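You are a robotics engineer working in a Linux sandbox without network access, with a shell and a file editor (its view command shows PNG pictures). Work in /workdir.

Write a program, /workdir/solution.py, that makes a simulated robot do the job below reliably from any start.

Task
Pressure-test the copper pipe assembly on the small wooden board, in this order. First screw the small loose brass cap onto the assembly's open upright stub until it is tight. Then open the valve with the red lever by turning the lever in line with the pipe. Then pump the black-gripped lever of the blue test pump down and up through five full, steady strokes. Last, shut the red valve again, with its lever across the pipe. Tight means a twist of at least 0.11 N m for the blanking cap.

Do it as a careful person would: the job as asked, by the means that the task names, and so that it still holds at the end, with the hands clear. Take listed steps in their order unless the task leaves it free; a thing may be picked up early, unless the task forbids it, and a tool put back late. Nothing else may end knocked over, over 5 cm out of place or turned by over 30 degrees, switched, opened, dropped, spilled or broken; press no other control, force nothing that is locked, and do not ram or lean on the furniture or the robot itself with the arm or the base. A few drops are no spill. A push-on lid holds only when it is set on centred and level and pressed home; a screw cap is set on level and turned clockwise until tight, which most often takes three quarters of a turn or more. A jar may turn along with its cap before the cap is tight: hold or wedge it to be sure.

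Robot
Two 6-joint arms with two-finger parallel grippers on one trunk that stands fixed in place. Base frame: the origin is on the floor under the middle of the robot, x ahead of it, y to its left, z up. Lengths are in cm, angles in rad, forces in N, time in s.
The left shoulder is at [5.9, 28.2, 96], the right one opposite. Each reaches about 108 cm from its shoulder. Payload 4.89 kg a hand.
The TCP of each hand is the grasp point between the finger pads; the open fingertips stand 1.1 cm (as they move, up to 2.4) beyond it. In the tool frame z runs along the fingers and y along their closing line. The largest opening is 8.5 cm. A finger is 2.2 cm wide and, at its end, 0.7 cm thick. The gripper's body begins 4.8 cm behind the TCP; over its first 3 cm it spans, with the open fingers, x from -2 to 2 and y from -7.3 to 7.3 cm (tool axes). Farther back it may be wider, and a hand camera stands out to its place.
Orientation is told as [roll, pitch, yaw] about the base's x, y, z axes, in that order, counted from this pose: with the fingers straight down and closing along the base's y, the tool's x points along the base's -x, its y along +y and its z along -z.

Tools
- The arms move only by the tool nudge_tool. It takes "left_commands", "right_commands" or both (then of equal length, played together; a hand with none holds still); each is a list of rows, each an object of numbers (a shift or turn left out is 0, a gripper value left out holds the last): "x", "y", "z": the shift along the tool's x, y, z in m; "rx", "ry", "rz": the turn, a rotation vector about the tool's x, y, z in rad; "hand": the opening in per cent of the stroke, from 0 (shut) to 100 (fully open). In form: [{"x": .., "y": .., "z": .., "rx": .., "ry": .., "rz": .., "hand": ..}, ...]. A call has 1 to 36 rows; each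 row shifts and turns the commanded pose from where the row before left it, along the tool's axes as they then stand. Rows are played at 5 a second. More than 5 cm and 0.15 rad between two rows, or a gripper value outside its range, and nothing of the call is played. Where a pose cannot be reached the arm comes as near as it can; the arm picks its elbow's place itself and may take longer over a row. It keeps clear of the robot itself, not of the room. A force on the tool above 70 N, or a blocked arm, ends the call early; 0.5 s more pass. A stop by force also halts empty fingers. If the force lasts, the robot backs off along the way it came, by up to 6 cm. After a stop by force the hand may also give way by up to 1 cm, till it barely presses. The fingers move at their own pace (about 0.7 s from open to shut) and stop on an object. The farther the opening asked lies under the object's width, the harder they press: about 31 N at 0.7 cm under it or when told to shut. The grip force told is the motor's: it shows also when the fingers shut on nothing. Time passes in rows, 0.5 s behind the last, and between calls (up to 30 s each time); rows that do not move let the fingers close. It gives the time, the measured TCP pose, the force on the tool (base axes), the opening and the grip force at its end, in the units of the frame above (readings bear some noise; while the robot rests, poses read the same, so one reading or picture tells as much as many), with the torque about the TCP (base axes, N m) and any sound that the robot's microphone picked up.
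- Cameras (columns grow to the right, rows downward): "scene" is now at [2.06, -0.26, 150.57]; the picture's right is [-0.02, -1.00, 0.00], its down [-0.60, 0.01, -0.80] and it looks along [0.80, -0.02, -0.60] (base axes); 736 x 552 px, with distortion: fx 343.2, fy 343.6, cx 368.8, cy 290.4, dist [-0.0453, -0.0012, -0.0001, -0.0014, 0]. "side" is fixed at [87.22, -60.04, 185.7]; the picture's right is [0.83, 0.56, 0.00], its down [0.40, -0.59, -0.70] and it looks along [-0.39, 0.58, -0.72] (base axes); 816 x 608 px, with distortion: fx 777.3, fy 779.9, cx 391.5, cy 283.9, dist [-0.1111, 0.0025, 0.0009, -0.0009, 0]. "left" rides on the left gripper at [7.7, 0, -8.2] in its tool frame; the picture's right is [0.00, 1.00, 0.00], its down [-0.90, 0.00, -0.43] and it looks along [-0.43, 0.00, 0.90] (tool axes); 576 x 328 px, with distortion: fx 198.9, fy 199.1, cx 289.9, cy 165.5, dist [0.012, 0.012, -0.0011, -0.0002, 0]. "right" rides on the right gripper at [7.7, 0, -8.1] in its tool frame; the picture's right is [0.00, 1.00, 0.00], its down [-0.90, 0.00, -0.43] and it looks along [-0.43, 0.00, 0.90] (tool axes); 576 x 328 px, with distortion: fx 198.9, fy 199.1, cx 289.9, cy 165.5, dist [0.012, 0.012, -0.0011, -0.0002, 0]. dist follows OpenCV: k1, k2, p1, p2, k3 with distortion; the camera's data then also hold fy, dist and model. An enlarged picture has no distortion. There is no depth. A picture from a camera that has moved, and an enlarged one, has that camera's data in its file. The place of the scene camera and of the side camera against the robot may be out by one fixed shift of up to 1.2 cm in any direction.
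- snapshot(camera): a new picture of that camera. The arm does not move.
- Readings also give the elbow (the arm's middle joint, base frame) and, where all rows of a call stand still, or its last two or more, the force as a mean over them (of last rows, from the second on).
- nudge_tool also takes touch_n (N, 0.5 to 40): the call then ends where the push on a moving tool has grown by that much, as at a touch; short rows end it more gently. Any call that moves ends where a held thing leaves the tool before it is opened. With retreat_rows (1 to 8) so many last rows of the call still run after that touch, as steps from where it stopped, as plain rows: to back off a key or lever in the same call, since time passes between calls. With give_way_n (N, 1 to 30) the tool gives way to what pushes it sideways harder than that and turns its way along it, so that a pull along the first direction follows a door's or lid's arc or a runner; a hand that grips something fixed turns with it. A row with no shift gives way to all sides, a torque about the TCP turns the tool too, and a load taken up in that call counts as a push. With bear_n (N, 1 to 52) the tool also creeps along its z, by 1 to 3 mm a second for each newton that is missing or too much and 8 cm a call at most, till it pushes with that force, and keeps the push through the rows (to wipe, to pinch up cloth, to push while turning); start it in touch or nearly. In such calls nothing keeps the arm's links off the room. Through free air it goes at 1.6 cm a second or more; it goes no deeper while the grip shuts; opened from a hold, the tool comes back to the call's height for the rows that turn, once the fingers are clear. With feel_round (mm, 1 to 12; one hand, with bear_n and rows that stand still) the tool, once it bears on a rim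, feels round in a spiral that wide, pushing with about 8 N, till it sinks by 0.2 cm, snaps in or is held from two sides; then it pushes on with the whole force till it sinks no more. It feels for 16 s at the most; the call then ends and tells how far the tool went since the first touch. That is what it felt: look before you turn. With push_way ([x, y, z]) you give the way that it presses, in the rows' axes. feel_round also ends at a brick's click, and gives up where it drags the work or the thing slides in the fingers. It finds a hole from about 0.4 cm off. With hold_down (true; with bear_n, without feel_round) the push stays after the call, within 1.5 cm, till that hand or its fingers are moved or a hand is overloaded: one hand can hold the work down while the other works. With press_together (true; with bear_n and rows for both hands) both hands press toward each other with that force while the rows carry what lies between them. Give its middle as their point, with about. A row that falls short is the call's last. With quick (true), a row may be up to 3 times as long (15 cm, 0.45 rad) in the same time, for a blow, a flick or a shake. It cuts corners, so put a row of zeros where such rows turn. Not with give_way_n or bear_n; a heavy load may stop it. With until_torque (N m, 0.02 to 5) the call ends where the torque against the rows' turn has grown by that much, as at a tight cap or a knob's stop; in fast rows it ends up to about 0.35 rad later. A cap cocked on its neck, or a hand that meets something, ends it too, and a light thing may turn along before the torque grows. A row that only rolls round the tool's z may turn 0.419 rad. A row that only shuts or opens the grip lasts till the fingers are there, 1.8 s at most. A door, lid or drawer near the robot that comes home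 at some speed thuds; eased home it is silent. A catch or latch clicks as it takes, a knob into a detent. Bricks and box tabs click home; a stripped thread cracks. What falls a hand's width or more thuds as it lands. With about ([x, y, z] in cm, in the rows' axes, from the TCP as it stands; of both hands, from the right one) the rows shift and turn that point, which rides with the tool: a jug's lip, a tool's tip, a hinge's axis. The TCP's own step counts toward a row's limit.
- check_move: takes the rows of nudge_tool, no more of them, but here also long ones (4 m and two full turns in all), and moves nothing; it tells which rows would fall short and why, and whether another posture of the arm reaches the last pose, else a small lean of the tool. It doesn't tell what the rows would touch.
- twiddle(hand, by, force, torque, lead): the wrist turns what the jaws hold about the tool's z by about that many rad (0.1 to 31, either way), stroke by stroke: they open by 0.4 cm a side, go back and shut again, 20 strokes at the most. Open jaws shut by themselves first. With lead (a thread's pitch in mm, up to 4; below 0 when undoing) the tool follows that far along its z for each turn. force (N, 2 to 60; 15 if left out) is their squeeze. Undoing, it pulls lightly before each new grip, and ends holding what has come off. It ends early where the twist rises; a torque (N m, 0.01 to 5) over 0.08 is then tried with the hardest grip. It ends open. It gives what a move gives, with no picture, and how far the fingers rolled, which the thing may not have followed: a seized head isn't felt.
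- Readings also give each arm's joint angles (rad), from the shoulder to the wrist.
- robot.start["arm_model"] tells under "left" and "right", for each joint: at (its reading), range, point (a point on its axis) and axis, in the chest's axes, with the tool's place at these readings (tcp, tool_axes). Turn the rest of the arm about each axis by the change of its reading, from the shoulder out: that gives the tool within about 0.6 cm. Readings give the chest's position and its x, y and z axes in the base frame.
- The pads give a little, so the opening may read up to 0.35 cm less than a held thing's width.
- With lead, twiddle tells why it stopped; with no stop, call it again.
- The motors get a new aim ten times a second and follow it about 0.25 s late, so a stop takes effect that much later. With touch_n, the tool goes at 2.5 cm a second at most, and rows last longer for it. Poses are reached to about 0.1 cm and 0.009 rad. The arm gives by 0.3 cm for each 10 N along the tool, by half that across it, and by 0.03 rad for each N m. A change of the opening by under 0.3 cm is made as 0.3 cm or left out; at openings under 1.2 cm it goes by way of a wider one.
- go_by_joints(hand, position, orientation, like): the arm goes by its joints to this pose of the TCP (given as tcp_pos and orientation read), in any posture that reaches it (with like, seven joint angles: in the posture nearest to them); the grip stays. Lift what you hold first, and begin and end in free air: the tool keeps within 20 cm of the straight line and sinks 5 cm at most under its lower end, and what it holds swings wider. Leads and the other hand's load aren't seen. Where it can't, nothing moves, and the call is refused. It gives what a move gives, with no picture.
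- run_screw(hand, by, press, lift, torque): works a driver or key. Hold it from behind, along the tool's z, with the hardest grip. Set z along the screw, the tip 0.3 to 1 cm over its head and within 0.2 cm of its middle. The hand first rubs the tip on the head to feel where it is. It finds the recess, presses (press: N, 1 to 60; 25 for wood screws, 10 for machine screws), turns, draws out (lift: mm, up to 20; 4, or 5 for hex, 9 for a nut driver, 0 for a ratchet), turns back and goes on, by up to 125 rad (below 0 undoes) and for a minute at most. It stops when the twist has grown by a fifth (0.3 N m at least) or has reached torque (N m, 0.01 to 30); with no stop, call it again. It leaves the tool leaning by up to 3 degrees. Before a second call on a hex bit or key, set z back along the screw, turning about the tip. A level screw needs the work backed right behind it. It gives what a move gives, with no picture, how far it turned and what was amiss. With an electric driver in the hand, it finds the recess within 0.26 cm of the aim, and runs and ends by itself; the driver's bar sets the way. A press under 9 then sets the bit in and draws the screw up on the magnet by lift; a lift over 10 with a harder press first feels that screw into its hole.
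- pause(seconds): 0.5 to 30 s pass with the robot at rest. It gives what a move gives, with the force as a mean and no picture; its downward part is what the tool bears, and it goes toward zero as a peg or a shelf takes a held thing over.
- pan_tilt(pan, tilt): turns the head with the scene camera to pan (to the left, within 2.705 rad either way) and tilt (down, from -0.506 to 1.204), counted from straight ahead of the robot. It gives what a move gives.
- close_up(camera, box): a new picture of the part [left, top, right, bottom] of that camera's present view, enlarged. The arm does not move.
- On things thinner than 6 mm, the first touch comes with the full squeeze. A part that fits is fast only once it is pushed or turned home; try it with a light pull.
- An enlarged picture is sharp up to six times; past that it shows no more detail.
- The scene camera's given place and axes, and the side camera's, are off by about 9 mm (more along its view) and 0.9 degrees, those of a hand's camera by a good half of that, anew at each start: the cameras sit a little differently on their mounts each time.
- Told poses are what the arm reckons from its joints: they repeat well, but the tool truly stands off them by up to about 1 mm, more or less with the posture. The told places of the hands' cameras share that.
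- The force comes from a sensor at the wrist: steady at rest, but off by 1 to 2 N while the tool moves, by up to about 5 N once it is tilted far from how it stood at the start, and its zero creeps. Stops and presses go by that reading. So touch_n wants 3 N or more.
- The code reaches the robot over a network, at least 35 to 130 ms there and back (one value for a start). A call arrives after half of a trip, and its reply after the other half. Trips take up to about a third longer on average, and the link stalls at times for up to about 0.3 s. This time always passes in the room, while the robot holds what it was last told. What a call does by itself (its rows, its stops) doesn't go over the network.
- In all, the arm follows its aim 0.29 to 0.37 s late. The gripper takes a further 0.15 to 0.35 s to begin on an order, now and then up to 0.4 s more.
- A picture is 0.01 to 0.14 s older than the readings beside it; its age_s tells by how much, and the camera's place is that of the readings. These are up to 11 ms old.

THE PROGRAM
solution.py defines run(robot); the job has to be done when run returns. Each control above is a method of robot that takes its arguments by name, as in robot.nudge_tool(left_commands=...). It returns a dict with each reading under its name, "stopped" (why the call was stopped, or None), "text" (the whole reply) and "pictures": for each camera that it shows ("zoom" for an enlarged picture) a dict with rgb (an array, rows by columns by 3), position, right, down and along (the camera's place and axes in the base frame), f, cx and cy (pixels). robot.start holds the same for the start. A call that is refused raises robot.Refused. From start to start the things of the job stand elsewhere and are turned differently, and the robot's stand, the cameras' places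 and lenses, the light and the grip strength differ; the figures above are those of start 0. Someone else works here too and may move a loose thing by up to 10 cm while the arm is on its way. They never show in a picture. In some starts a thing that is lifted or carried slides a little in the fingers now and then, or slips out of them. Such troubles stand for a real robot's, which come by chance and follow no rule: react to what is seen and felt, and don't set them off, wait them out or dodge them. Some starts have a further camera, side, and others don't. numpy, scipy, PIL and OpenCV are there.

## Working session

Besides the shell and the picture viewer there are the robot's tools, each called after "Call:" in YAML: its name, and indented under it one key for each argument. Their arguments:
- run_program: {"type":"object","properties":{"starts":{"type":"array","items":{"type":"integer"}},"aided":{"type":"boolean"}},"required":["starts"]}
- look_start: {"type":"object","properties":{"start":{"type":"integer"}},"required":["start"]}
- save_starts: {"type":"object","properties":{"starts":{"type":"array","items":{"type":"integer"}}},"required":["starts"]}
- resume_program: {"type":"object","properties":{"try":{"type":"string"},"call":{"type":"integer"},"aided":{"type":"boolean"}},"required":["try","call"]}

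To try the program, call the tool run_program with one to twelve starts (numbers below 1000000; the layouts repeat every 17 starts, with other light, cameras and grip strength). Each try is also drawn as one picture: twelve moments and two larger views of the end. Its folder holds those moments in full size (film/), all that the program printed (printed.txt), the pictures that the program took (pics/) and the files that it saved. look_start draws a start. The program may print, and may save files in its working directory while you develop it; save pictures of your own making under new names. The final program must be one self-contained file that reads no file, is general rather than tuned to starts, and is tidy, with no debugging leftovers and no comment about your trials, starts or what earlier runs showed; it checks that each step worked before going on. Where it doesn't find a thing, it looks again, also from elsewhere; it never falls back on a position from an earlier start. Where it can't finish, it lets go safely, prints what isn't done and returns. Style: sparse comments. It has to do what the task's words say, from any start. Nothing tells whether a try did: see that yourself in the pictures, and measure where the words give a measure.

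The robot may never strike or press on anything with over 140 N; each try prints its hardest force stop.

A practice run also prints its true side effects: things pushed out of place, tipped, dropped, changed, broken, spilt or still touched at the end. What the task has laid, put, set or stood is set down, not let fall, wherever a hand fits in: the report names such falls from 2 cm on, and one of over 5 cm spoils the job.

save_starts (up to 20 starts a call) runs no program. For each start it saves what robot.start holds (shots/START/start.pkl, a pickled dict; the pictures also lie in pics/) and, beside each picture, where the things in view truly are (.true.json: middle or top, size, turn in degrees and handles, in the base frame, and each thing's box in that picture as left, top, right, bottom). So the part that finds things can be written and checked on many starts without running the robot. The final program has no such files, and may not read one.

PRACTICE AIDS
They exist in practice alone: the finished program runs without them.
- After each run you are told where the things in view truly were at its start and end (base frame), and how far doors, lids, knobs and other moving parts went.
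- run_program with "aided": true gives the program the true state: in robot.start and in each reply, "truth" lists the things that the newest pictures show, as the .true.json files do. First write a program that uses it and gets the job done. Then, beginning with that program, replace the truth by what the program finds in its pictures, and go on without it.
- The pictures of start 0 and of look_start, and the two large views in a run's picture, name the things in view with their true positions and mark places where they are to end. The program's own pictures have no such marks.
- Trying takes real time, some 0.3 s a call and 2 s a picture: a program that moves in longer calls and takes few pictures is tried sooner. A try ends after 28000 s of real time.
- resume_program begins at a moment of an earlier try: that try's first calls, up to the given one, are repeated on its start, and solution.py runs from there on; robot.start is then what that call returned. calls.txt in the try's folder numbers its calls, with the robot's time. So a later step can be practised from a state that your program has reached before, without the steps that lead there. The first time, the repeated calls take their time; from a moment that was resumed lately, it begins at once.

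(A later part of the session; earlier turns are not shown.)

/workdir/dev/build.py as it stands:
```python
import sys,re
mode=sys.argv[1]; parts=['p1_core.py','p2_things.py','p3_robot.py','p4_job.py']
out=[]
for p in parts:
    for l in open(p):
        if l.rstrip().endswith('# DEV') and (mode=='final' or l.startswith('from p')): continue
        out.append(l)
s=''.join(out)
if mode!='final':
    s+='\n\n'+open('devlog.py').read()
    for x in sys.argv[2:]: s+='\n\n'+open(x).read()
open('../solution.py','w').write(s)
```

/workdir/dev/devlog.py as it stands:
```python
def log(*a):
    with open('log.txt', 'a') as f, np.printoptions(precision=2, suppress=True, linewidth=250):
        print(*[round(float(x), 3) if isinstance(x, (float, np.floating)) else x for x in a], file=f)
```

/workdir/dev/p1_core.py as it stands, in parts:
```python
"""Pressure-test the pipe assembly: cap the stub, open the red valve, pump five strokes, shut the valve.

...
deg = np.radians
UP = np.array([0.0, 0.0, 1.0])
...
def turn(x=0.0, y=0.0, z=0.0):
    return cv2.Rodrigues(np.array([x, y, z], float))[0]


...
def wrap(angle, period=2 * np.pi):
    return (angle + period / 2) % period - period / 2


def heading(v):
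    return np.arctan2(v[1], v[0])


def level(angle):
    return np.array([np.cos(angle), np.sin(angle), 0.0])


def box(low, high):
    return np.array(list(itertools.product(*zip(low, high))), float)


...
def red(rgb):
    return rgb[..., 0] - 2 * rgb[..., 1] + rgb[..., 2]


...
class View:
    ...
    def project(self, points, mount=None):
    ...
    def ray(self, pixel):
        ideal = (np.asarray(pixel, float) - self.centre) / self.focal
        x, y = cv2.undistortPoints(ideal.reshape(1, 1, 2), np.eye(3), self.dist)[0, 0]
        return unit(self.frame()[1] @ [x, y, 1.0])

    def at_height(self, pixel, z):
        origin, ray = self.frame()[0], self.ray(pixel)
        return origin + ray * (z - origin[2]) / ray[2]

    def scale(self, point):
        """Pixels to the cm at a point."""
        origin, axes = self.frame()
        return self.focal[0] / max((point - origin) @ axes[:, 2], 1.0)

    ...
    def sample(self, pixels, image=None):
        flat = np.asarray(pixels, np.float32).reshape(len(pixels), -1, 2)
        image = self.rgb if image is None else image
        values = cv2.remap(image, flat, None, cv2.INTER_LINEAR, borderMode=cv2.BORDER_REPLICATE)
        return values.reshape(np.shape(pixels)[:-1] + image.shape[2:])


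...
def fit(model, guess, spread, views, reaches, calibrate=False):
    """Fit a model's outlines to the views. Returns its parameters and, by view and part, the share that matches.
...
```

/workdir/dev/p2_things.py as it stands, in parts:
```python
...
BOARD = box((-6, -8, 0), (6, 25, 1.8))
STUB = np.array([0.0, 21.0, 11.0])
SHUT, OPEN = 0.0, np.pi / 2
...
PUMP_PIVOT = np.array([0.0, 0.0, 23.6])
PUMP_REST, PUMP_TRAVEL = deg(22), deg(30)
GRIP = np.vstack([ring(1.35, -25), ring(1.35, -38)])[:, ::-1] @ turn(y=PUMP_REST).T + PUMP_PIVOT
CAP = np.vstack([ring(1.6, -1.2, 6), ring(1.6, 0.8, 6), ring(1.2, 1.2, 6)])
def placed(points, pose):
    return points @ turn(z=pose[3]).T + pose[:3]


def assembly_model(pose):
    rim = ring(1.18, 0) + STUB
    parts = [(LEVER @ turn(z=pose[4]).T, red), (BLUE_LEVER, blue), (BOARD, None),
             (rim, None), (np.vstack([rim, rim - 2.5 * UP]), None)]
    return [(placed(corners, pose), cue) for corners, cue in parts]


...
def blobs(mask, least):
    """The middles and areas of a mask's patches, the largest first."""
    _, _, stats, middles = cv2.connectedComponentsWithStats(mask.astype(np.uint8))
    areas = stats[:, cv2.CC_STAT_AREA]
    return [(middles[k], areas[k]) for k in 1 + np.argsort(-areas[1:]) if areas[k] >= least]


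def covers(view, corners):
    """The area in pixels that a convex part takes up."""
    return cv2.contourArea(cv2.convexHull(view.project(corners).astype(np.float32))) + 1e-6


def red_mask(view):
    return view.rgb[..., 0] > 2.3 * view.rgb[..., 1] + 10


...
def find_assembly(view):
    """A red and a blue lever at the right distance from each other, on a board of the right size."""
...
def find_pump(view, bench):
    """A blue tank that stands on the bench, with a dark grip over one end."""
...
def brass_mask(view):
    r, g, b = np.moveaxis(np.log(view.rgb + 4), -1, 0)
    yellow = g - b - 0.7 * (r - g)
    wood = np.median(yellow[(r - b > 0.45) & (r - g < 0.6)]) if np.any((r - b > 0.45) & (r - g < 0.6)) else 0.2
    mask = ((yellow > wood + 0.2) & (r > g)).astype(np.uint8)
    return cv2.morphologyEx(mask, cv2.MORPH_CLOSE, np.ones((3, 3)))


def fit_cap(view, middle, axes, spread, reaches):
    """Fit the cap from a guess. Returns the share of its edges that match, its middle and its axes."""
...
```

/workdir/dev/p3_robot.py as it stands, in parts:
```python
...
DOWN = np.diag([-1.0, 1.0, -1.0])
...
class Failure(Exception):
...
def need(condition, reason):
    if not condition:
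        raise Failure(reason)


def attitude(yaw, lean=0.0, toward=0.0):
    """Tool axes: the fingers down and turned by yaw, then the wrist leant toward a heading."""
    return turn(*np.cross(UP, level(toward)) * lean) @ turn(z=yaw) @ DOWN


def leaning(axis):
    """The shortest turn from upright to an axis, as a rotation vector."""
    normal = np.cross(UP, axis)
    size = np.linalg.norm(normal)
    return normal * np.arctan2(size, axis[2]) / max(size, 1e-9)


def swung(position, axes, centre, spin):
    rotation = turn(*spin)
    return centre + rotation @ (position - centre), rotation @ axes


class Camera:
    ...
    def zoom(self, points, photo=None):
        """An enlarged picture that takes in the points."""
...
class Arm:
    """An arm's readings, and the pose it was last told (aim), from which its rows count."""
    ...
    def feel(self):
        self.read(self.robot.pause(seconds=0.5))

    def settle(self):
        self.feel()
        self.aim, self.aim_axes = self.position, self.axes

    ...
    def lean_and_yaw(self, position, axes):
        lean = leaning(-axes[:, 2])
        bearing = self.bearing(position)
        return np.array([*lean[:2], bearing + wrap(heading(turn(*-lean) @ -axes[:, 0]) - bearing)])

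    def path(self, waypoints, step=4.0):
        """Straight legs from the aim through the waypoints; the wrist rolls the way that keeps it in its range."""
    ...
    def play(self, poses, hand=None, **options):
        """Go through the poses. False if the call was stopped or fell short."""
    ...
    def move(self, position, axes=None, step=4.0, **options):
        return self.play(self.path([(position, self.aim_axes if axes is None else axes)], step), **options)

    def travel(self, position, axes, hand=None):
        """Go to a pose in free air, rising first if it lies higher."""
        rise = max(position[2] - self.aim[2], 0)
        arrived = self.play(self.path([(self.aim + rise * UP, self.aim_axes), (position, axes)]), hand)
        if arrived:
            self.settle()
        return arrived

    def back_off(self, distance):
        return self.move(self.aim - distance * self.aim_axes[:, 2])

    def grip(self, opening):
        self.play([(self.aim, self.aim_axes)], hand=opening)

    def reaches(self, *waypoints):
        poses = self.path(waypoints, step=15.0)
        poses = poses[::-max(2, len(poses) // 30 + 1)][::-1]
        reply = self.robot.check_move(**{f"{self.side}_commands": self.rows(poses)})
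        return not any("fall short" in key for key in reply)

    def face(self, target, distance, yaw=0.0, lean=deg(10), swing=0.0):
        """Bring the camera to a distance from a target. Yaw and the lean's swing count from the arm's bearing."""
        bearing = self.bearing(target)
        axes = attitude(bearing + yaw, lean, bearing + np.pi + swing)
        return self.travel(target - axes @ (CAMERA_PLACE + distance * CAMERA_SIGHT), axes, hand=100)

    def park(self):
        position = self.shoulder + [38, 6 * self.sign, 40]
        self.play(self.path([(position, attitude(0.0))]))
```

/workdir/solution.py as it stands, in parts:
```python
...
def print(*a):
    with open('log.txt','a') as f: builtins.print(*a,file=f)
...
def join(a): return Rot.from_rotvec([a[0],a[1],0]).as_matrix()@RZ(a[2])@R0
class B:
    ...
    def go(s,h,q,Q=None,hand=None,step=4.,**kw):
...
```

```bash
cd /workdir/dev; cat > p4_job.py <<'E'
from p3_robot import *  # DEV


# ---------------------------------------------------------------- room for the hand

ASSEMBLY_BRASS = [((-1.8, -3.2, 3.2), (1.8, 3.2, 7.4)), ((-8.6, 9.2, 3.2), (-1.5, 12.8, 7.4)),
                  ((-1.3, 19.7, 8.2), (1.3, 22.3, 11))]
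ASSEMBLY_SOLIDS = ASSEMBLY_BRASS + [((-6, -8, 0), (6, 25, 1.8)), ((-1.3, -14, 0), (1.3, 22.2, 6.2)),
                                    ((-7.7, -0.8, 7.6), (1, 0.8, 8.6)), ((-5.8, 3.3, 7.6), (-4.2, 12, 8.6))]
PUMP_SOLIDS = [((-26, -10.5, 0), (10, 10.5, 14)), ((-37, -2, 14), (4, 8, 40))]


def lattice(low, high):
    return np.array(list(itertools.product(*(np.linspace(a, b, int(b - a) + 2) for a, b in zip(low, high)))))


HALF_HAND = np.vstack([lattice((-1.1, 2.3, -0.5), (1.1, 3.1, 2.2)), lattice((-1.4, 2, -2.5), (1.4, 4.5, -0.5)),
                       lattice((-2, 1.5, -7.8), (2, 6, -2.5)), lattice((-4.3, 0, -24), (4.3, 4.3, -7.8)),
                       lattice((4, 0, -11), (10, 3.5, -6.5))])
HAND = np.vstack([HALF_HAND, HALF_HAND * [1, -1, 1]])


def gaps(points, pose, solids):
    """How near the points come to each solid."""
    local = (points - pose[:3]) @ turn(z=pose[3])
    return [np.linalg.norm(local - np.clip(local, low, high), axis=1).min() for low, high in solids]


# ---------------------------------------------------------------- the job

FINGERTIP = 2.25
CAP_OPENING = 55
THREAD_START, SEATED = 1.65, 1.2
STROKES = 5


class Job:
    def __init__(self, robot):
        self.robot = robot
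        self.head = Camera(robot, "scene")
        self.arms = self.fitter, self.pumper = Arm(robot, "left"), Arm(robot, "right")
        self.assembly = self.pump = self.spot = None
        self.held = None
        self.blocked = 0

    # ------------------------------------------------------------ finding things

    def head_looks(self):
        yield self.head
        for arm in self.arms:
            arm.park()
        for pan, tilt in (0, 0.65), (0.5, 0.7), (-0.5, 0.7), (0, 1.0), (0, 0.3), (1.1, 0.7), (-1.1, 0.7):
            self.robot.pan_tilt(pan=pan, tilt=tilt)
            yield self.head

    def search(self, finder, name):
        for camera in self.head_looks():
            found = finder(camera.photo())
            if found is not None:
                return found
        raise Failure(f"the {name} is not in sight")

    def survey(self):
        self.assembly = self.search(find_assembly, "pipe assembly")
        self.pump = self.search(lambda view: find_pump(view, self.assembly[2]), "pump")
        log("rough", self.assembly, self.pump)  # DEV
        if self.pump[1] > self.assembly[1]:
            self.pumper, self.fitter = self.arms
        rough = self.assembly
        self.measure_assembly()
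        self.pump[:3] += self.assembly[:3] - rough[:3]
        self.calibrate_head(rough)

    def calibrate_head(self, rough):
        pass

    def measure_assembly(self):
        """Fit the assembly from all round and from close over the stub, which also calibrates the hand camera."""
        arm, pose = self.fitter, self.assembly
        for attempt in range(3):
            arm.face(placed([-6, 10, 7.4], pose), 32, yaw=deg(25) * attempt)
            views = [arm.camera.photo()]
            seen = find_assembly(views[0])
            pose = pose if seen is None else seen
            for yaw, lean in (0, 30), (-50, 15), (70, 20):
                arm.face(placed([-2, 10, 7.4], pose), 26, deg(yaw), deg(lean))
                views.append(arm.camera.zoom(placed(box((-9, -4, 5), (5, 24, 10)), pose)))
            spread = [2, 2, 2, 0.1, 0.05]
            pose, _ = fit(lambda p: assembly_model(p)[:2], pose, spread, views, [1.5, 1.5, 1, 0.6, 0.4], True)
            pose, match = fit(assembly_model, pose, spread, views, [0.8, 0.6, 0.4, 0.3], True)
            log("assembly", pose, match.mean(0))  # DEV
            if match.mean() < 0.35:
                continue
            stub = placed(STUB, pose)
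            for yaw in 90, -90:
                arm.travel(stub + 6 * UP, attitude(arm.bearing(stub) + deg(yaw)))
                views.append(arm.camera.zoom(stub + box((-3, -3, -3), (3, 3, 3))))
            pose, match = fit(assembly_model, pose, spread, views, [0.6, 0.4, 0.3, 0.3, 0.2, 0.2, 0.15], True)
            log("assembly", pose, match.mean(0), match[-2:, 3:], arm.camera.mount)  # DEV
            if match.mean() > 0.4 and match[-2:, 3:].mean() > 0.5:
                self.assembly = pose
                return
        raise Failure("the pipe assembly cannot be measured")

    def resting_places(self, view, pixel):
        """Where a cap that shows at this pixel may rest: on the bench, the board or the stub."""
        places = []
        for height, solid in (0, None), (1.8, BOARD), (STUB[2], STUB[None]):
            place = view.at_height(pixel, self.assembly[2] + height + 1.2) - 1.2 * UP
            if solid is None or gaps(place[None], self.assembly, [(solid.min(0), solid.max(0))])[0] < 1.2:
                places.append(place)
        return places

    def loose_brass(self, view, near):
        """Pixels of cap-sized brass patches that are no part of the fittings, the nearest first."""
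        mask = brass_mask(view)
        for low, high in ASSEMBLY_BRASS:
            corners = np.clip(view.project(placed(box(low, high), self.assembly)), -5000, 5000)
            cv2.fillConvexPoly(mask, cv2.convexHull(corners.astype(np.int32)), 0)
        found = []
        for pixel, area in blobs(mask, 12):
            if view.ray(pixel)[2] < -0.25:
                places = self.resting_places(view, pixel)
                sized = any(0.25 < area / covers(view, CAP + place) < 1.6 for place in places)
                if sized and np.linalg.norm(places[0] - self.fitter.shoulder) < 105:
                    found.append((min(np.linalg.norm(place - near) for place in places), pixel))
        return [pixel for _, pixel in sorted(found, key=lambda item: item[0])]

    def see_cap(self, camera, near):
        """The cap's middle and axes, whichever way up it lies; None if this camera doesn't show it."""
        photo = camera.photo()
        lies = [(1.2, turn(z=deg(yaw)) @ turn(x=roll)) for yaw in (0, 20, 40) for roll in (0, np.pi)]
        lies += [(1.4, turn(z=deg(yaw)) @ turn(x=np.pi / 2)) for yaw in range(0, 360, 30)]
        for pixel in self.loose_brass(photo, near)[:5]:
            places = self.resting_places(photo, pixel)
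            view = camera.zoom(places[-1] + box((-3, -3, -1), (3, 3, 4)), photo)
            fits = [fit_cap(view, place + height * UP, axes, [1, 1, 0.1, 1e-3, 1e-3, 0.3],
                            [0.8, 0.6, 0.4, 0.3, 0.2, 0.15, 0.1])
                    for place in places for height, axes in lies]
            match, middle, axes = max(fits, key=lambda item: item[0])
            log("see", camera.name, match, middle, axes[:, 2], np.degrees(heading(axes[:, 0])), [np.array([max([f[0] for f in fits if abs(f[2][2, 2] - s) < .3]) for s in (1, 0, -1)])])  # DEV
            keep("see", view, places)  # DEV
            if match > 0.6:
                return middle, axes
        return None

    def cap_looks(self, near):
        arm = self.fitter
        arm.face(near, 34)
        yield arm.camera
        yield from self.head_looks()
        for x, y, yaw in (-8, 22, 0), (4, 20, 110), (4, 0, -110), (-12, -5, 0), (-8, 42, 0), (10, 10, 150):
            arm.face(placed([x, y, 0], self.assembly), 38, deg(yaw))
            yield arm.camera

    def find_cap(self, near):
        arm = self.fitter
        for camera in self.cap_looks(near):
            cap = self.see_cap(camera, near)
            if cap and camera is self.head:
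                for yaw in 0, 90, -90:
                    arm.face(cap[0], 30, deg(yaw))
                    closer = self.see_cap(arm.camera, cap[0])
                    if closer:
                        return closer
            elif cap:
                return cap
        raise Failure("the cap is not in sight")

    def look_at_held_cap(self):
        """Update where the cap sits between the fingers. False if it doesn't show there."""
        arm = self.fitter
        middle, axes = arm.position + arm.axes @ self.held[0], arm.axes @ self.held[1]
        view = arm.camera.zoom(middle + box((-2.2, -2.2, -3), (2.2, 2.2, 2.2)))
        fits = [fit_cap(view, middle + slide * arm.axes[:, 2], turn(*deg(tilt) * arm.axes[:, 1]) @ axes,
                        [0.3, 0.3, 0.3, 0.08, 0.08, 0.08], [0.5, 0.4, 0.3, 0.2, 0.15, 0.1, 0.1])
                for slide in (0, 0.5, 1.0, 1.5) for tilt in (0, -15, 15)]
        match, middle, axes = max(fits, key=lambda item: item[0])
        log("held", match, (middle - arm.position) @ arm.axes, middle, axes[:, 2])  # DEV
        keep("held", view, (arm.position, arm.axes))  # DEV
        if match > 0.55:
            self.held = (middle - arm.position) @ arm.axes, arm.axes.T @ axes
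        return match > 0.55

    # ------------------------------------------------------------ handling the cap

    def holding(self):
        if self.held and not 2.1 < self.fitter.width < 3.4:
            self.held = None
        return self.held is not None

    def roomiest(self, options, skip=0):
        """Of the (cost, position, axes) options, the cheapest that leaves the hand room and is in reach."""
        arm, ranked = self.fitter, []
        for cost, position, axes in options:
            points = position + HAND @ axes.T
            room = np.array(gaps(points, self.assembly, ASSEMBLY_SOLIDS) + gaps(points, self.pump, PUMP_SOLIDS))
            roll = abs(arm.lean_and_yaw(position, axes)[2] - arm.bearing(position))
            if room.min() > 0.1 and roll < deg(165):
                ranked.append((cost + roll / 2 + 8 * np.maximum(1 - room, 0).sum(), position, axes))
        ranked.sort(key=lambda item: item[0])
        for _, position, axes in ranked[skip:] + ranked[:skip]:
            if arm.reaches((position - 8 * axes[:, 2], axes), (position, axes)):
                return position, axes
        raise Failure("there is no room for the hand at the cap")

    def grasps(self, middle, axes):
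        """Grasps across two faces of the cap, from straight above or leaning along these faces."""
        lying = abs(axes[2, 2]) < 0.5
        first, step, height = (heading(axes[:, 2]), 90, 1.4) if lying else (heading(axes[:, 0]), 60, 1.2)
        for yaw, lean in itertools.product(first + deg(np.arange(0, 360, step)), deg([0, 15, -15, 30, -30])):
            tool = attitude(yaw, lean, yaw)
            depth = FINGERTIP - (height - 0.35 - 1.1 * abs(np.sin(lean))) / np.cos(lean)
            yield 10 * abs(lean), middle - depth * tool[:, 2], tool

    def carrying_height(self, position):
        return np.array([*position[:2], max(position[2], self.assembly[2] + STUB[2] + 4.7)])

    def take(self, cap, position, axes):
        """Grip the cap at this pose, if a last look from close by shows it unmoved. Returns the cap as last seen."""
        arm, hover = self.fitter, position - 6 * axes[:, 2]
        above = self.carrying_height(hover)
        arm.travel(above, axes, hand=CAP_OPENING)
        arrived = arm.move(hover, step=0.5, touch_n=8)
        if arrived:
            arm.settle()
            seen = self.see_cap(arm.camera, cap[0])
            if seen is None or not self.same_cap(cap, seen):
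                arm.move(above)
                return seen
            arrived = arm.move(position + seen[0] - cap[0], step=0.5, touch_n=8)
            cap = seen
        if arrived:
            arm.grip(0)
            self.held = (cap[0] - arm.position) @ arm.axes, arm.axes.T @ cap[1]
        if self.holding():
            self.blocked = 0
        else:
            self.blocked += 1
            self.withdraw()
        return cap if self.held else None

    @staticmethod
    def same_cap(first, second):
        spin = heading(first[1][:, 0]) - heading(second[1][:, 0])
        return (np.linalg.norm(first[0] - second[0]) < 1 and first[1][:, 2] @ second[1][:, 2] > 0.98
                and abs(wrap(spin, deg(60))) < deg(8))

    def withdraw(self):
        arm = self.fitter
        self.held = None
        arm.grip(CAP_OPENING)
        arm.back_off(5)
        arm.move(self.carrying_height(arm.aim))

    def put_down(self, tools, height):
        """Set the held cap on its spot on the bench with one of the (cost, tool axes), and let go."""
        arm = self.fitter
        middle = self.spot + height * UP
        position, axes = self.roomiest([(cost, middle - tool @ self.held[0], tool) for cost, tool in tools])
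        legs = [(self.carrying_height(arm.aim), arm.aim_axes), (self.carrying_height(position), axes),
                (position + 2.5 * UP, axes)]
        if arm.play(arm.path(legs)):
            arm.move(position - 0.5 * UP, step=0.3, touch_n=4)
        self.withdraw()

    def set_aside(self):
        """Put the held cap down as it was; one on its side with the closed end toward the robot."""
        arm = self.fitter
        axis = arm.aim_axes @ self.held[1][:, 2]
        if abs(axis[2]) < 0.7:
            errors = deg(np.arange(-180, 180, 20))
            spin = arm.bearing(self.spot) + np.pi - heading(axis)
            self.put_down([(3 * abs(error), turn(z=spin + error) @ arm.aim_axes) for error in errors], 1.4)
        else:
            tool = turn(*-leaning(axis * np.sign(axis[2]))) @ arm.aim_axes
            self.put_down([(0, turn(z=deg(yaw)) @ tool) for yaw in range(0, 360, 30)], 1.2)

    def tipping_grasp(self, middle, axes):
        """The grasp from which a quarter turn brings the closed end up a step; None if the cap lies badly for it."""
        arm = self.fitter
        back = arm.bearing(middle) + np.pi
        off = wrap(heading(axes[:, 2]) - back) if abs(axes[2, 2]) < 0.5 else wrap(heading(axes[:, 0]) - back, deg(60))
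        if abs(off) > deg(35) or np.linalg.norm(middle - self.spot) > 4:
            return None
        tool = attitude(back + off + np.pi, deg(30), back + off)
        return middle - tool @ [-0.25, 0, 1.85], tool

    def tip_over(self):
        yaws = self.fitter.bearing(self.spot) + deg([135, -135])
        upright = (attitude(0, deg(60), 0) @ self.held[1])[2, 2] > 0.5
        self.put_down([(0, attitude(yaw, deg(60), yaw)) for yaw in yaws], 1.2 if upright else 1.6)

    def set_on_stub(self):
        """Carry the cap over the stub, see how it sits in the fingers, and lower it level till it touches."""
        arm, stub = self.fitter, placed(STUB, self.assembly)
        tool = attitude(arm.bearing(stub) + deg(125))
        start, above = self.carrying_height(arm.aim), self.carrying_height(stub)
        across = level(self.assembly[3]) * np.sign(level(self.assembly[3]) @ (arm.shoulder - stub))
        beside = above + across * np.clip((start - stub) @ across, 0, 12)
        if not arm.play(arm.path([(start, arm.aim_axes), (beside, tool), (above, tool)], step=3)):
            return False
        arm.settle()
        if not self.holding() or not self.look_at_held_cap():
            return False
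        offset, axis = self.held[0], arm.axes @ self.held[1][:, 2]
        if axis[2] < np.cos(deg(10)) or offset[2] > 2.3:
            return False
        tool = turn(*-leaning(axis)) @ arm.axes
        contact = stub + THREAD_START * UP - tool @ offset
        if not arm.move(contact + 1.2 * UP, tool):
            return False
        touched = not arm.move(contact - 0.9 * UP, step=0.25, touch_n=4)
        log("touch", touched, arm.position - contact)  # DEV
        return touched and self.holding()

    def twist(self, angle, step=deg(8), **options):
        """Turn the held cap clockwise about its axis. False if the turn was stopped."""
        arm = self.fitter
        middle = arm.aim + arm.aim_axes @ self.held[0]
        spins = np.linspace(0, -angle, int(np.ceil(abs(angle) / step)) + 1)[1:]
        return arm.play([swung(arm.aim, arm.aim_axes, middle, spin * UP) for spin in spins], **options)

    def on_thread(self):
        """Pull lightly at the cap, and come back."""
        arm = self.fitter
        arm.settle()
        pushing, start = arm.force[2], arm.aim
        arm.move(start + 0.5 * UP, step=0.25)
        arm.feel()
        pull = pushing - arm.force[2]
        risen = arm.position[2] - start[2]
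        arm.move(start + 0.15 * UP)
        log("pull", pull, risen, arm.force)  # DEV
        return self.holding() and risen < 0.15

    def regrip(self):
        """Let go of the cap on the stub, wind the wrist back by whole flats, and grip it again."""
        arm, stub = self.fitter, placed(STUB, self.assembly)
        arm.grip(CAP_OPENING)
        arm.settle()
        yaw = arm.lean_and_yaw(arm.position, arm.axes)[2]
        yaw += deg(60) * ((arm.bearing(stub) + deg(135) - yaw) // deg(60))
        arm.travel(stub + (SEATED + 1.45) * UP, attitude(yaw))
        slack = arm.torque[2]
        arm.grip(0)
        self.held = np.array([0, 0, 1.35]), DOWN
        return slack

    def screw(self):
        """Screw the cap that rests on the stub home. False if it didn't take the thread or came off again."""
        arm = self.fitter
        start = arm.aim_axes
        if not self.twist(deg(240), bear_n=6, until_torque=0.3):
            if self.holding():
                turned = (heading(start[:, 0]) - heading(arm.axes[:, 0])) % (2 * np.pi)
                self.twist(-min(turned + deg(20), deg(260)))
            return False
        if not self.on_thread():
            return False
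        for _ in range(4):
            slack = self.regrip()
            if not self.holding():
                return False
            if not self.twist(deg(200), step=deg(6), bear_n=4, until_torque=0.3):
                break
        for _ in range(12):
            arm.feel()
            log("twist", arm.torque[2] - slack)  # DEV
            if not self.holding():
                return False
            if arm.torque[2] - slack > 0.3:
                return self.on_thread()
            self.twist(deg(1))
        raise Failure("the cap does not come up tight")

    def cap_is_seated(self):
        arm, stub = self.fitter, placed(STUB, self.assembly)
        arm.travel(stub + 9 * UP, attitude(arm.bearing(stub)), hand=100)
        view = arm.camera.zoom(stub + box((-3, -3, -2), (3, 3, 4)))
        fits = [fit_cap(view, stub + SEATED * UP, turn(z=deg(yaw)), [0.1, 0.1, 0.3, 0.05, 0.05, 0.3],
                        [0.5, 0.4, 0.3, 0.2, 0.15, 0.1]) for yaw in (0, 20, 40)]
        match, middle, axes = max(fits, key=lambda item: item[0])
        log("seated", match, middle - stub, axes[:, 2])  # DEV
        return match > 0.55 and np.linalg.norm(middle - stub - SEATED * UP) < 0.35 and axes[2, 2] > np.cos(deg(6))

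    def cap_the_stub(self):
        arm, stub = self.fitter, placed(STUB, self.assembly)
        near, cap = placed([0, 8, 0], self.assembly), None
        for _ in range(25):
            cap = cap or self.find_cap(near)
            near, upright = cap[0], cap[1][2, 2] > 0.5
            if self.spot is None:
                self.spot = np.array([*near[:2], self.assembly[2]])
            tipping = None if upright else self.tipping_grasp(*cap)
            cap = self.take(cap, *(tipping or self.roomiest(self.grasps(*cap), self.blocked)))
            if not self.held:
                continue
            plumb = arm.axes[2, 2] < -np.cos(deg(5))
            if tipping:
                self.tip_over()
            elif upright and plumb and (near[2] > stub[2] or self.set_on_stub()) and self.screw():
                self.withdraw()
                if self.cap_is_seated():
                    return
            elif self.holding():
                self.set_aside()
            else:
                self.withdraw()
            near, cap = np.array([*arm.position[:2], self.assembly[2]]), None
        raise Failure("the cap could not be screwed on")

    # ------------------------------------------------------------ the valve

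    def lever_pose(self, angle, aside=0.0, back=0.0):
        """The hand astride the red lever."""
        pivot, yaw = self.assembly[:3], self.assembly[3]
        bearing = self.fitter.bearing(pivot)
        middle = bearing + wrap(yaw + OPEN / 2 - bearing, np.pi)
        axes = attitude(middle + angle - OPEN / 2, deg(12), bearing + np.pi)
        return pivot + turn(z=yaw + angle) @ [-5, aside, 8.2] - (1.65 + back) * axes[:, 2], axes

    def lever_angle(self):
        view = self.fitter.camera.zoom(placed(box((-9, -9, 8), (2, 2, 9)), self.assembly))
        angles = deg(np.arange(-14, 105, 2))
        spine = np.array([[-radius, 0, 8.5] for radius in range(2, 8)])
        pixels = view.project(np.array([placed(spine @ turn(z=angle).T, self.assembly) for angle in angles]))
        redness = view.sample(pixels, red_mask(view).astype(np.float32)).mean(1)
        if redness.max() < 0.4:
            return None
        guess = angles[redness > redness.max() - 0.05].mean()
        (angle,), match = fit(lambda x: assembly_model([*self.assembly[:4], *x])[:1], [guess], [0.1], [view],
                              [0.6, 0.4, 0.2])
        log("lever", np.degrees(guess), np.degrees(angle), match)  # DEV
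        return angle

    def turn_valve(self, goal):
        arm, angle = self.fitter, OPEN - goal
        for attempt in range(5):
            arm.travel(*self.lever_pose(angle, back=6), hand=30)
            seen = self.lever_angle()
            if seen is None:
                arm.face(placed([-3, -3, 8], self.assembly), 24)
                seen = self.lever_angle()
            need(seen is not None, "the red lever is not in sight")
            if abs(seen - goal) < deg(3):
                return
            angle = float(np.clip(seen, SHUT, OPEN))
            arm.travel(*self.lever_pose(angle, back=3), hand=30)
            if arm.move(*self.lever_pose(angle), step=0.5, touch_n=6):
                way, gap = np.sign(goal - seen), (arm.width - 1.6) / 2
                easing = goal - way * min(deg(8), abs(goal - angle))
                if arm.play([self.lever_pose(a, -way * gap) for a in np.linspace(angle, easing, 17)[1:]]):
                    last = np.linspace(easing, goal + way * deg(8), 13)[1:]
                    arm.play([self.lever_pose(a, -way * gap) for a in last], touch_n=6)
                    arm.move(*self.lever_pose(goal))
                    angle = goal
            arm.back_off(6)
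        raise Failure("the red lever does not reach its end")

    # ------------------------------------------------------------ the pump

    def measure_pump(self):
        arm, pose = self.pumper, self.pump
        for attempt in range(3):
            target = placed(GRIP.mean(0) + [5.5, 0, -2.4], pose)
            arm.face(target, 30 + 4 * attempt, 0, deg(25))
            views = [arm.camera.photo()]
            pose, _ = fit(pump_model, pose, [2, 2, 1, 0.05], views, [3, 2.5, 2, 1.5, 1])
            lever = placed(np.vstack([GRIP, PUMP_PIVOT + box((-3, -3, -3), (3, 3, 3))]), pose)
            views.append(arm.camera.zoom(lever, views[0]))
            for way in -1, 1:
                arm.face(target, 26 + 4 * attempt, way * deg(50), deg(35), way * deg(35))
                views.append(arm.camera.zoom(lever))
            pose, match = fit(pump_model, pose, [2, 2, 2, 0.05], views, [1.5, 1.5, 1, 1, 0.6, 0.5, 0.4, 0.3, 0.2], True)
            log("pump", pose, match.mean(0), arm.camera.mount)  # DEV
            if match.mean() > 0.45 and match[:, 0].mean() > 0.45:
                self.pump = pose
                return
        raise Failure("the pump cannot be measured")

    def handle_pose(self, angle, back=0.0):
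        """The hand on the pump's grip, with the lever pressed down by an angle."""
        yaw, handle = self.pump[3], placed(GRIP.mean(0), self.pump)
        bearing = self.pumper.bearing(handle)
        axes = attitude(bearing + wrap(yaw - bearing, np.pi), deg(10), yaw + np.pi)
        return swung(handle - back * axes[:, 2], axes, placed(PUMP_PIVOT, self.pump), angle * level(yaw - np.pi / 2))

    def half_stroke(self, start, end):
        """One smooth sweep of the lever. False if the hand lost the grip or didn't get there."""
        arm = self.pumper
        shares = (1 - np.cos(np.linspace(0, np.pi, 13)[1:])) / 2
        swept = arm.play([self.handle_pose(start + (end - start) * share) for share in shares])
        miss = np.linalg.norm(arm.position - self.handle_pose(np.clip(end, 0, PUMP_TRAVEL))[0])
        log("miss", miss)  # DEV
        return swept and miss < 1 and abs(arm.width - 2.7) < 0.4

    def needle(self):
        """Where the gauge's red needle shows, in cm across the view; None if it doesn't."""
        dial = placed([2.6, 5.1, 23.2], self.pump)
        view = self.pumper.camera.zoom(dial + box((-3, -3, -3), (3, 3, 3)))
        keep("gauge", view, dial)  # DEV
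        rows, columns = np.nonzero(red(view.rgb) > 25)
        offsets = (np.column_stack([columns, rows]) - view.project(dial)) / view.scale(dial)
        offsets = offsets[np.linalg.norm(offsets, axis=1) < 2.5]
        log("needle", len(offsets), offsets.mean(0))  # DEV
        return offsets.mean(0) if len(offsets) > 10 else None

    def pump_up(self):
        arm, strokes = self.pumper, 0
        self.fitter.park()
        self.measure_pump()
        arm.travel(*self.handle_pose(0, back=7), hand=80)
        before = self.needle()
        bottom = PUMP_TRAVEL + deg(1)
        for _ in range(3):
            if arm.move(*self.handle_pose(0), step=0.5, touch_n=8):
                arm.grip(0)
                gripped = abs(arm.width - 2.7) < 0.4
                while gripped and strokes < STROKES:
                    gripped = self.half_stroke(0, bottom)
                    strokes += gripped
                    gripped = self.half_stroke(bottom, 0) if gripped else arm.move(*self.handle_pose(0)) and False
                arm.grip(80)
            arm.travel(*self.handle_pose(0, back=7))
            if strokes == STROKES:
                break
            self.measure_pump()
            arm.travel(*self.handle_pose(0, back=7), hand=80)
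        after = self.needle()
        arm.park()
        need(strokes == STROKES, f"only {strokes} full strokes were made")
        need(before is None or after is None or np.linalg.norm(after - before) > 0.25, "the gauge shows no pressure")

    # ------------------------------------------------------------ the end

    def stand_clear(self):
        if self.holding():
            self.set_aside()
        for arm in self.arms:
            arm.park()


def run(robot):
    job = Job(robot)
    steps = [("find the assembly and the pump", job.survey),
             ("screw the cap on tight", job.cap_the_stub),
             ("open the red valve", lambda: job.turn_valve(OPEN)),
             ("pump five strokes", job.pump_up),
             ("shut the red valve", lambda: job.turn_valve(SHUT))]
    try:
        while steps:
            steps[0][1]()
            steps.pop(0)
    except (Failure, robot.Refused) as reason:
        print(f"Stopped: {reason}. Not done: {'; '.join(name for name, _ in steps)}.")
    else:
        print("The pressure test is done.")
    job.stand_clear()
E
cat >> devlog.py <<'E'


def keep(name, view, extra, count=[0]):
    import pickle
    count[0] += 1
    rgb = view.rgb
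    view.rgb = rgb.round().astype(np.uint8)
    pickle.dump((dict(view.__dict__), extra), open(f'{count[0]:02d}_{name}.pkl', 'wb'))
    view.rgb = rgb
E
python build.py dev; cd ..; python -c "import solution"; wc solution.py
```

```text
 1044  5661 48133 solution.py
```

Call:
run_program:
  starts: [3]

```text
start 3: the program ran to its end; ended at 207 s after 140 calls; force stops 0; side effects: none; picture: runs/011_start3/film.png
truly, at the start (base frame, cm): test manifold middle [79.0, 6.5, 95.5], turned -90.0 degrees; test line valve middle [76.7, -2.0, 98.1], turned to 0.0 degrees (shut 0.0, open 90.0); test pump lever middle [76.3, -35.0, 121.9], turned to -0.0 degrees (shut 0.0, open 30.0); pipe bender lever middle [70.6, 38.1, 96.7], turned to 0.0 degrees (shut 0.0, open 130.0); release valve middle [75.0, 5.6, 98.1], turned to 0.0 degrees (shut 0.0, open 90.0); blanking cap middle [66.0, 5.0, 91.2], turned 180.0 degrees
truly, at the end (base frame, cm): test manifold middle [79.0, 6.5, 95.5], turned -90.0 degrees; test line valve middle [76.7, -2.0, 98.1], turned to -0.0 degrees (shut 0.0, open 90.0); test pump lever middle [76.3, -35.0, 121.9], turned to -0.0 degrees (shut 0.0, open 30.0)
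truly, parts that move: test line valve turns from 0 (shut) to 90 (open) degrees: 0 at the start, 0 to 90 on the way, -0 at the end; test pump lever turns from 0 (shut) to 30 (open) degrees: -0 at the start, -0 to 30 on the way, -0 at the end; pipe bender lever turns from 0 (shut) to 130 (open) degrees: 0 at the start, 0 to 0 on the way, 0 at the end; release valve turns from 0 (shut) to 90 (open) degrees: 0 at the start, 0 to 0 on the way, 0 at the end; spanners drawer slides from 0 (shut) to 360 (open) mm: 0 at the start, 0 to 0 on the way, 0 at the end
The pressure test is done.
```

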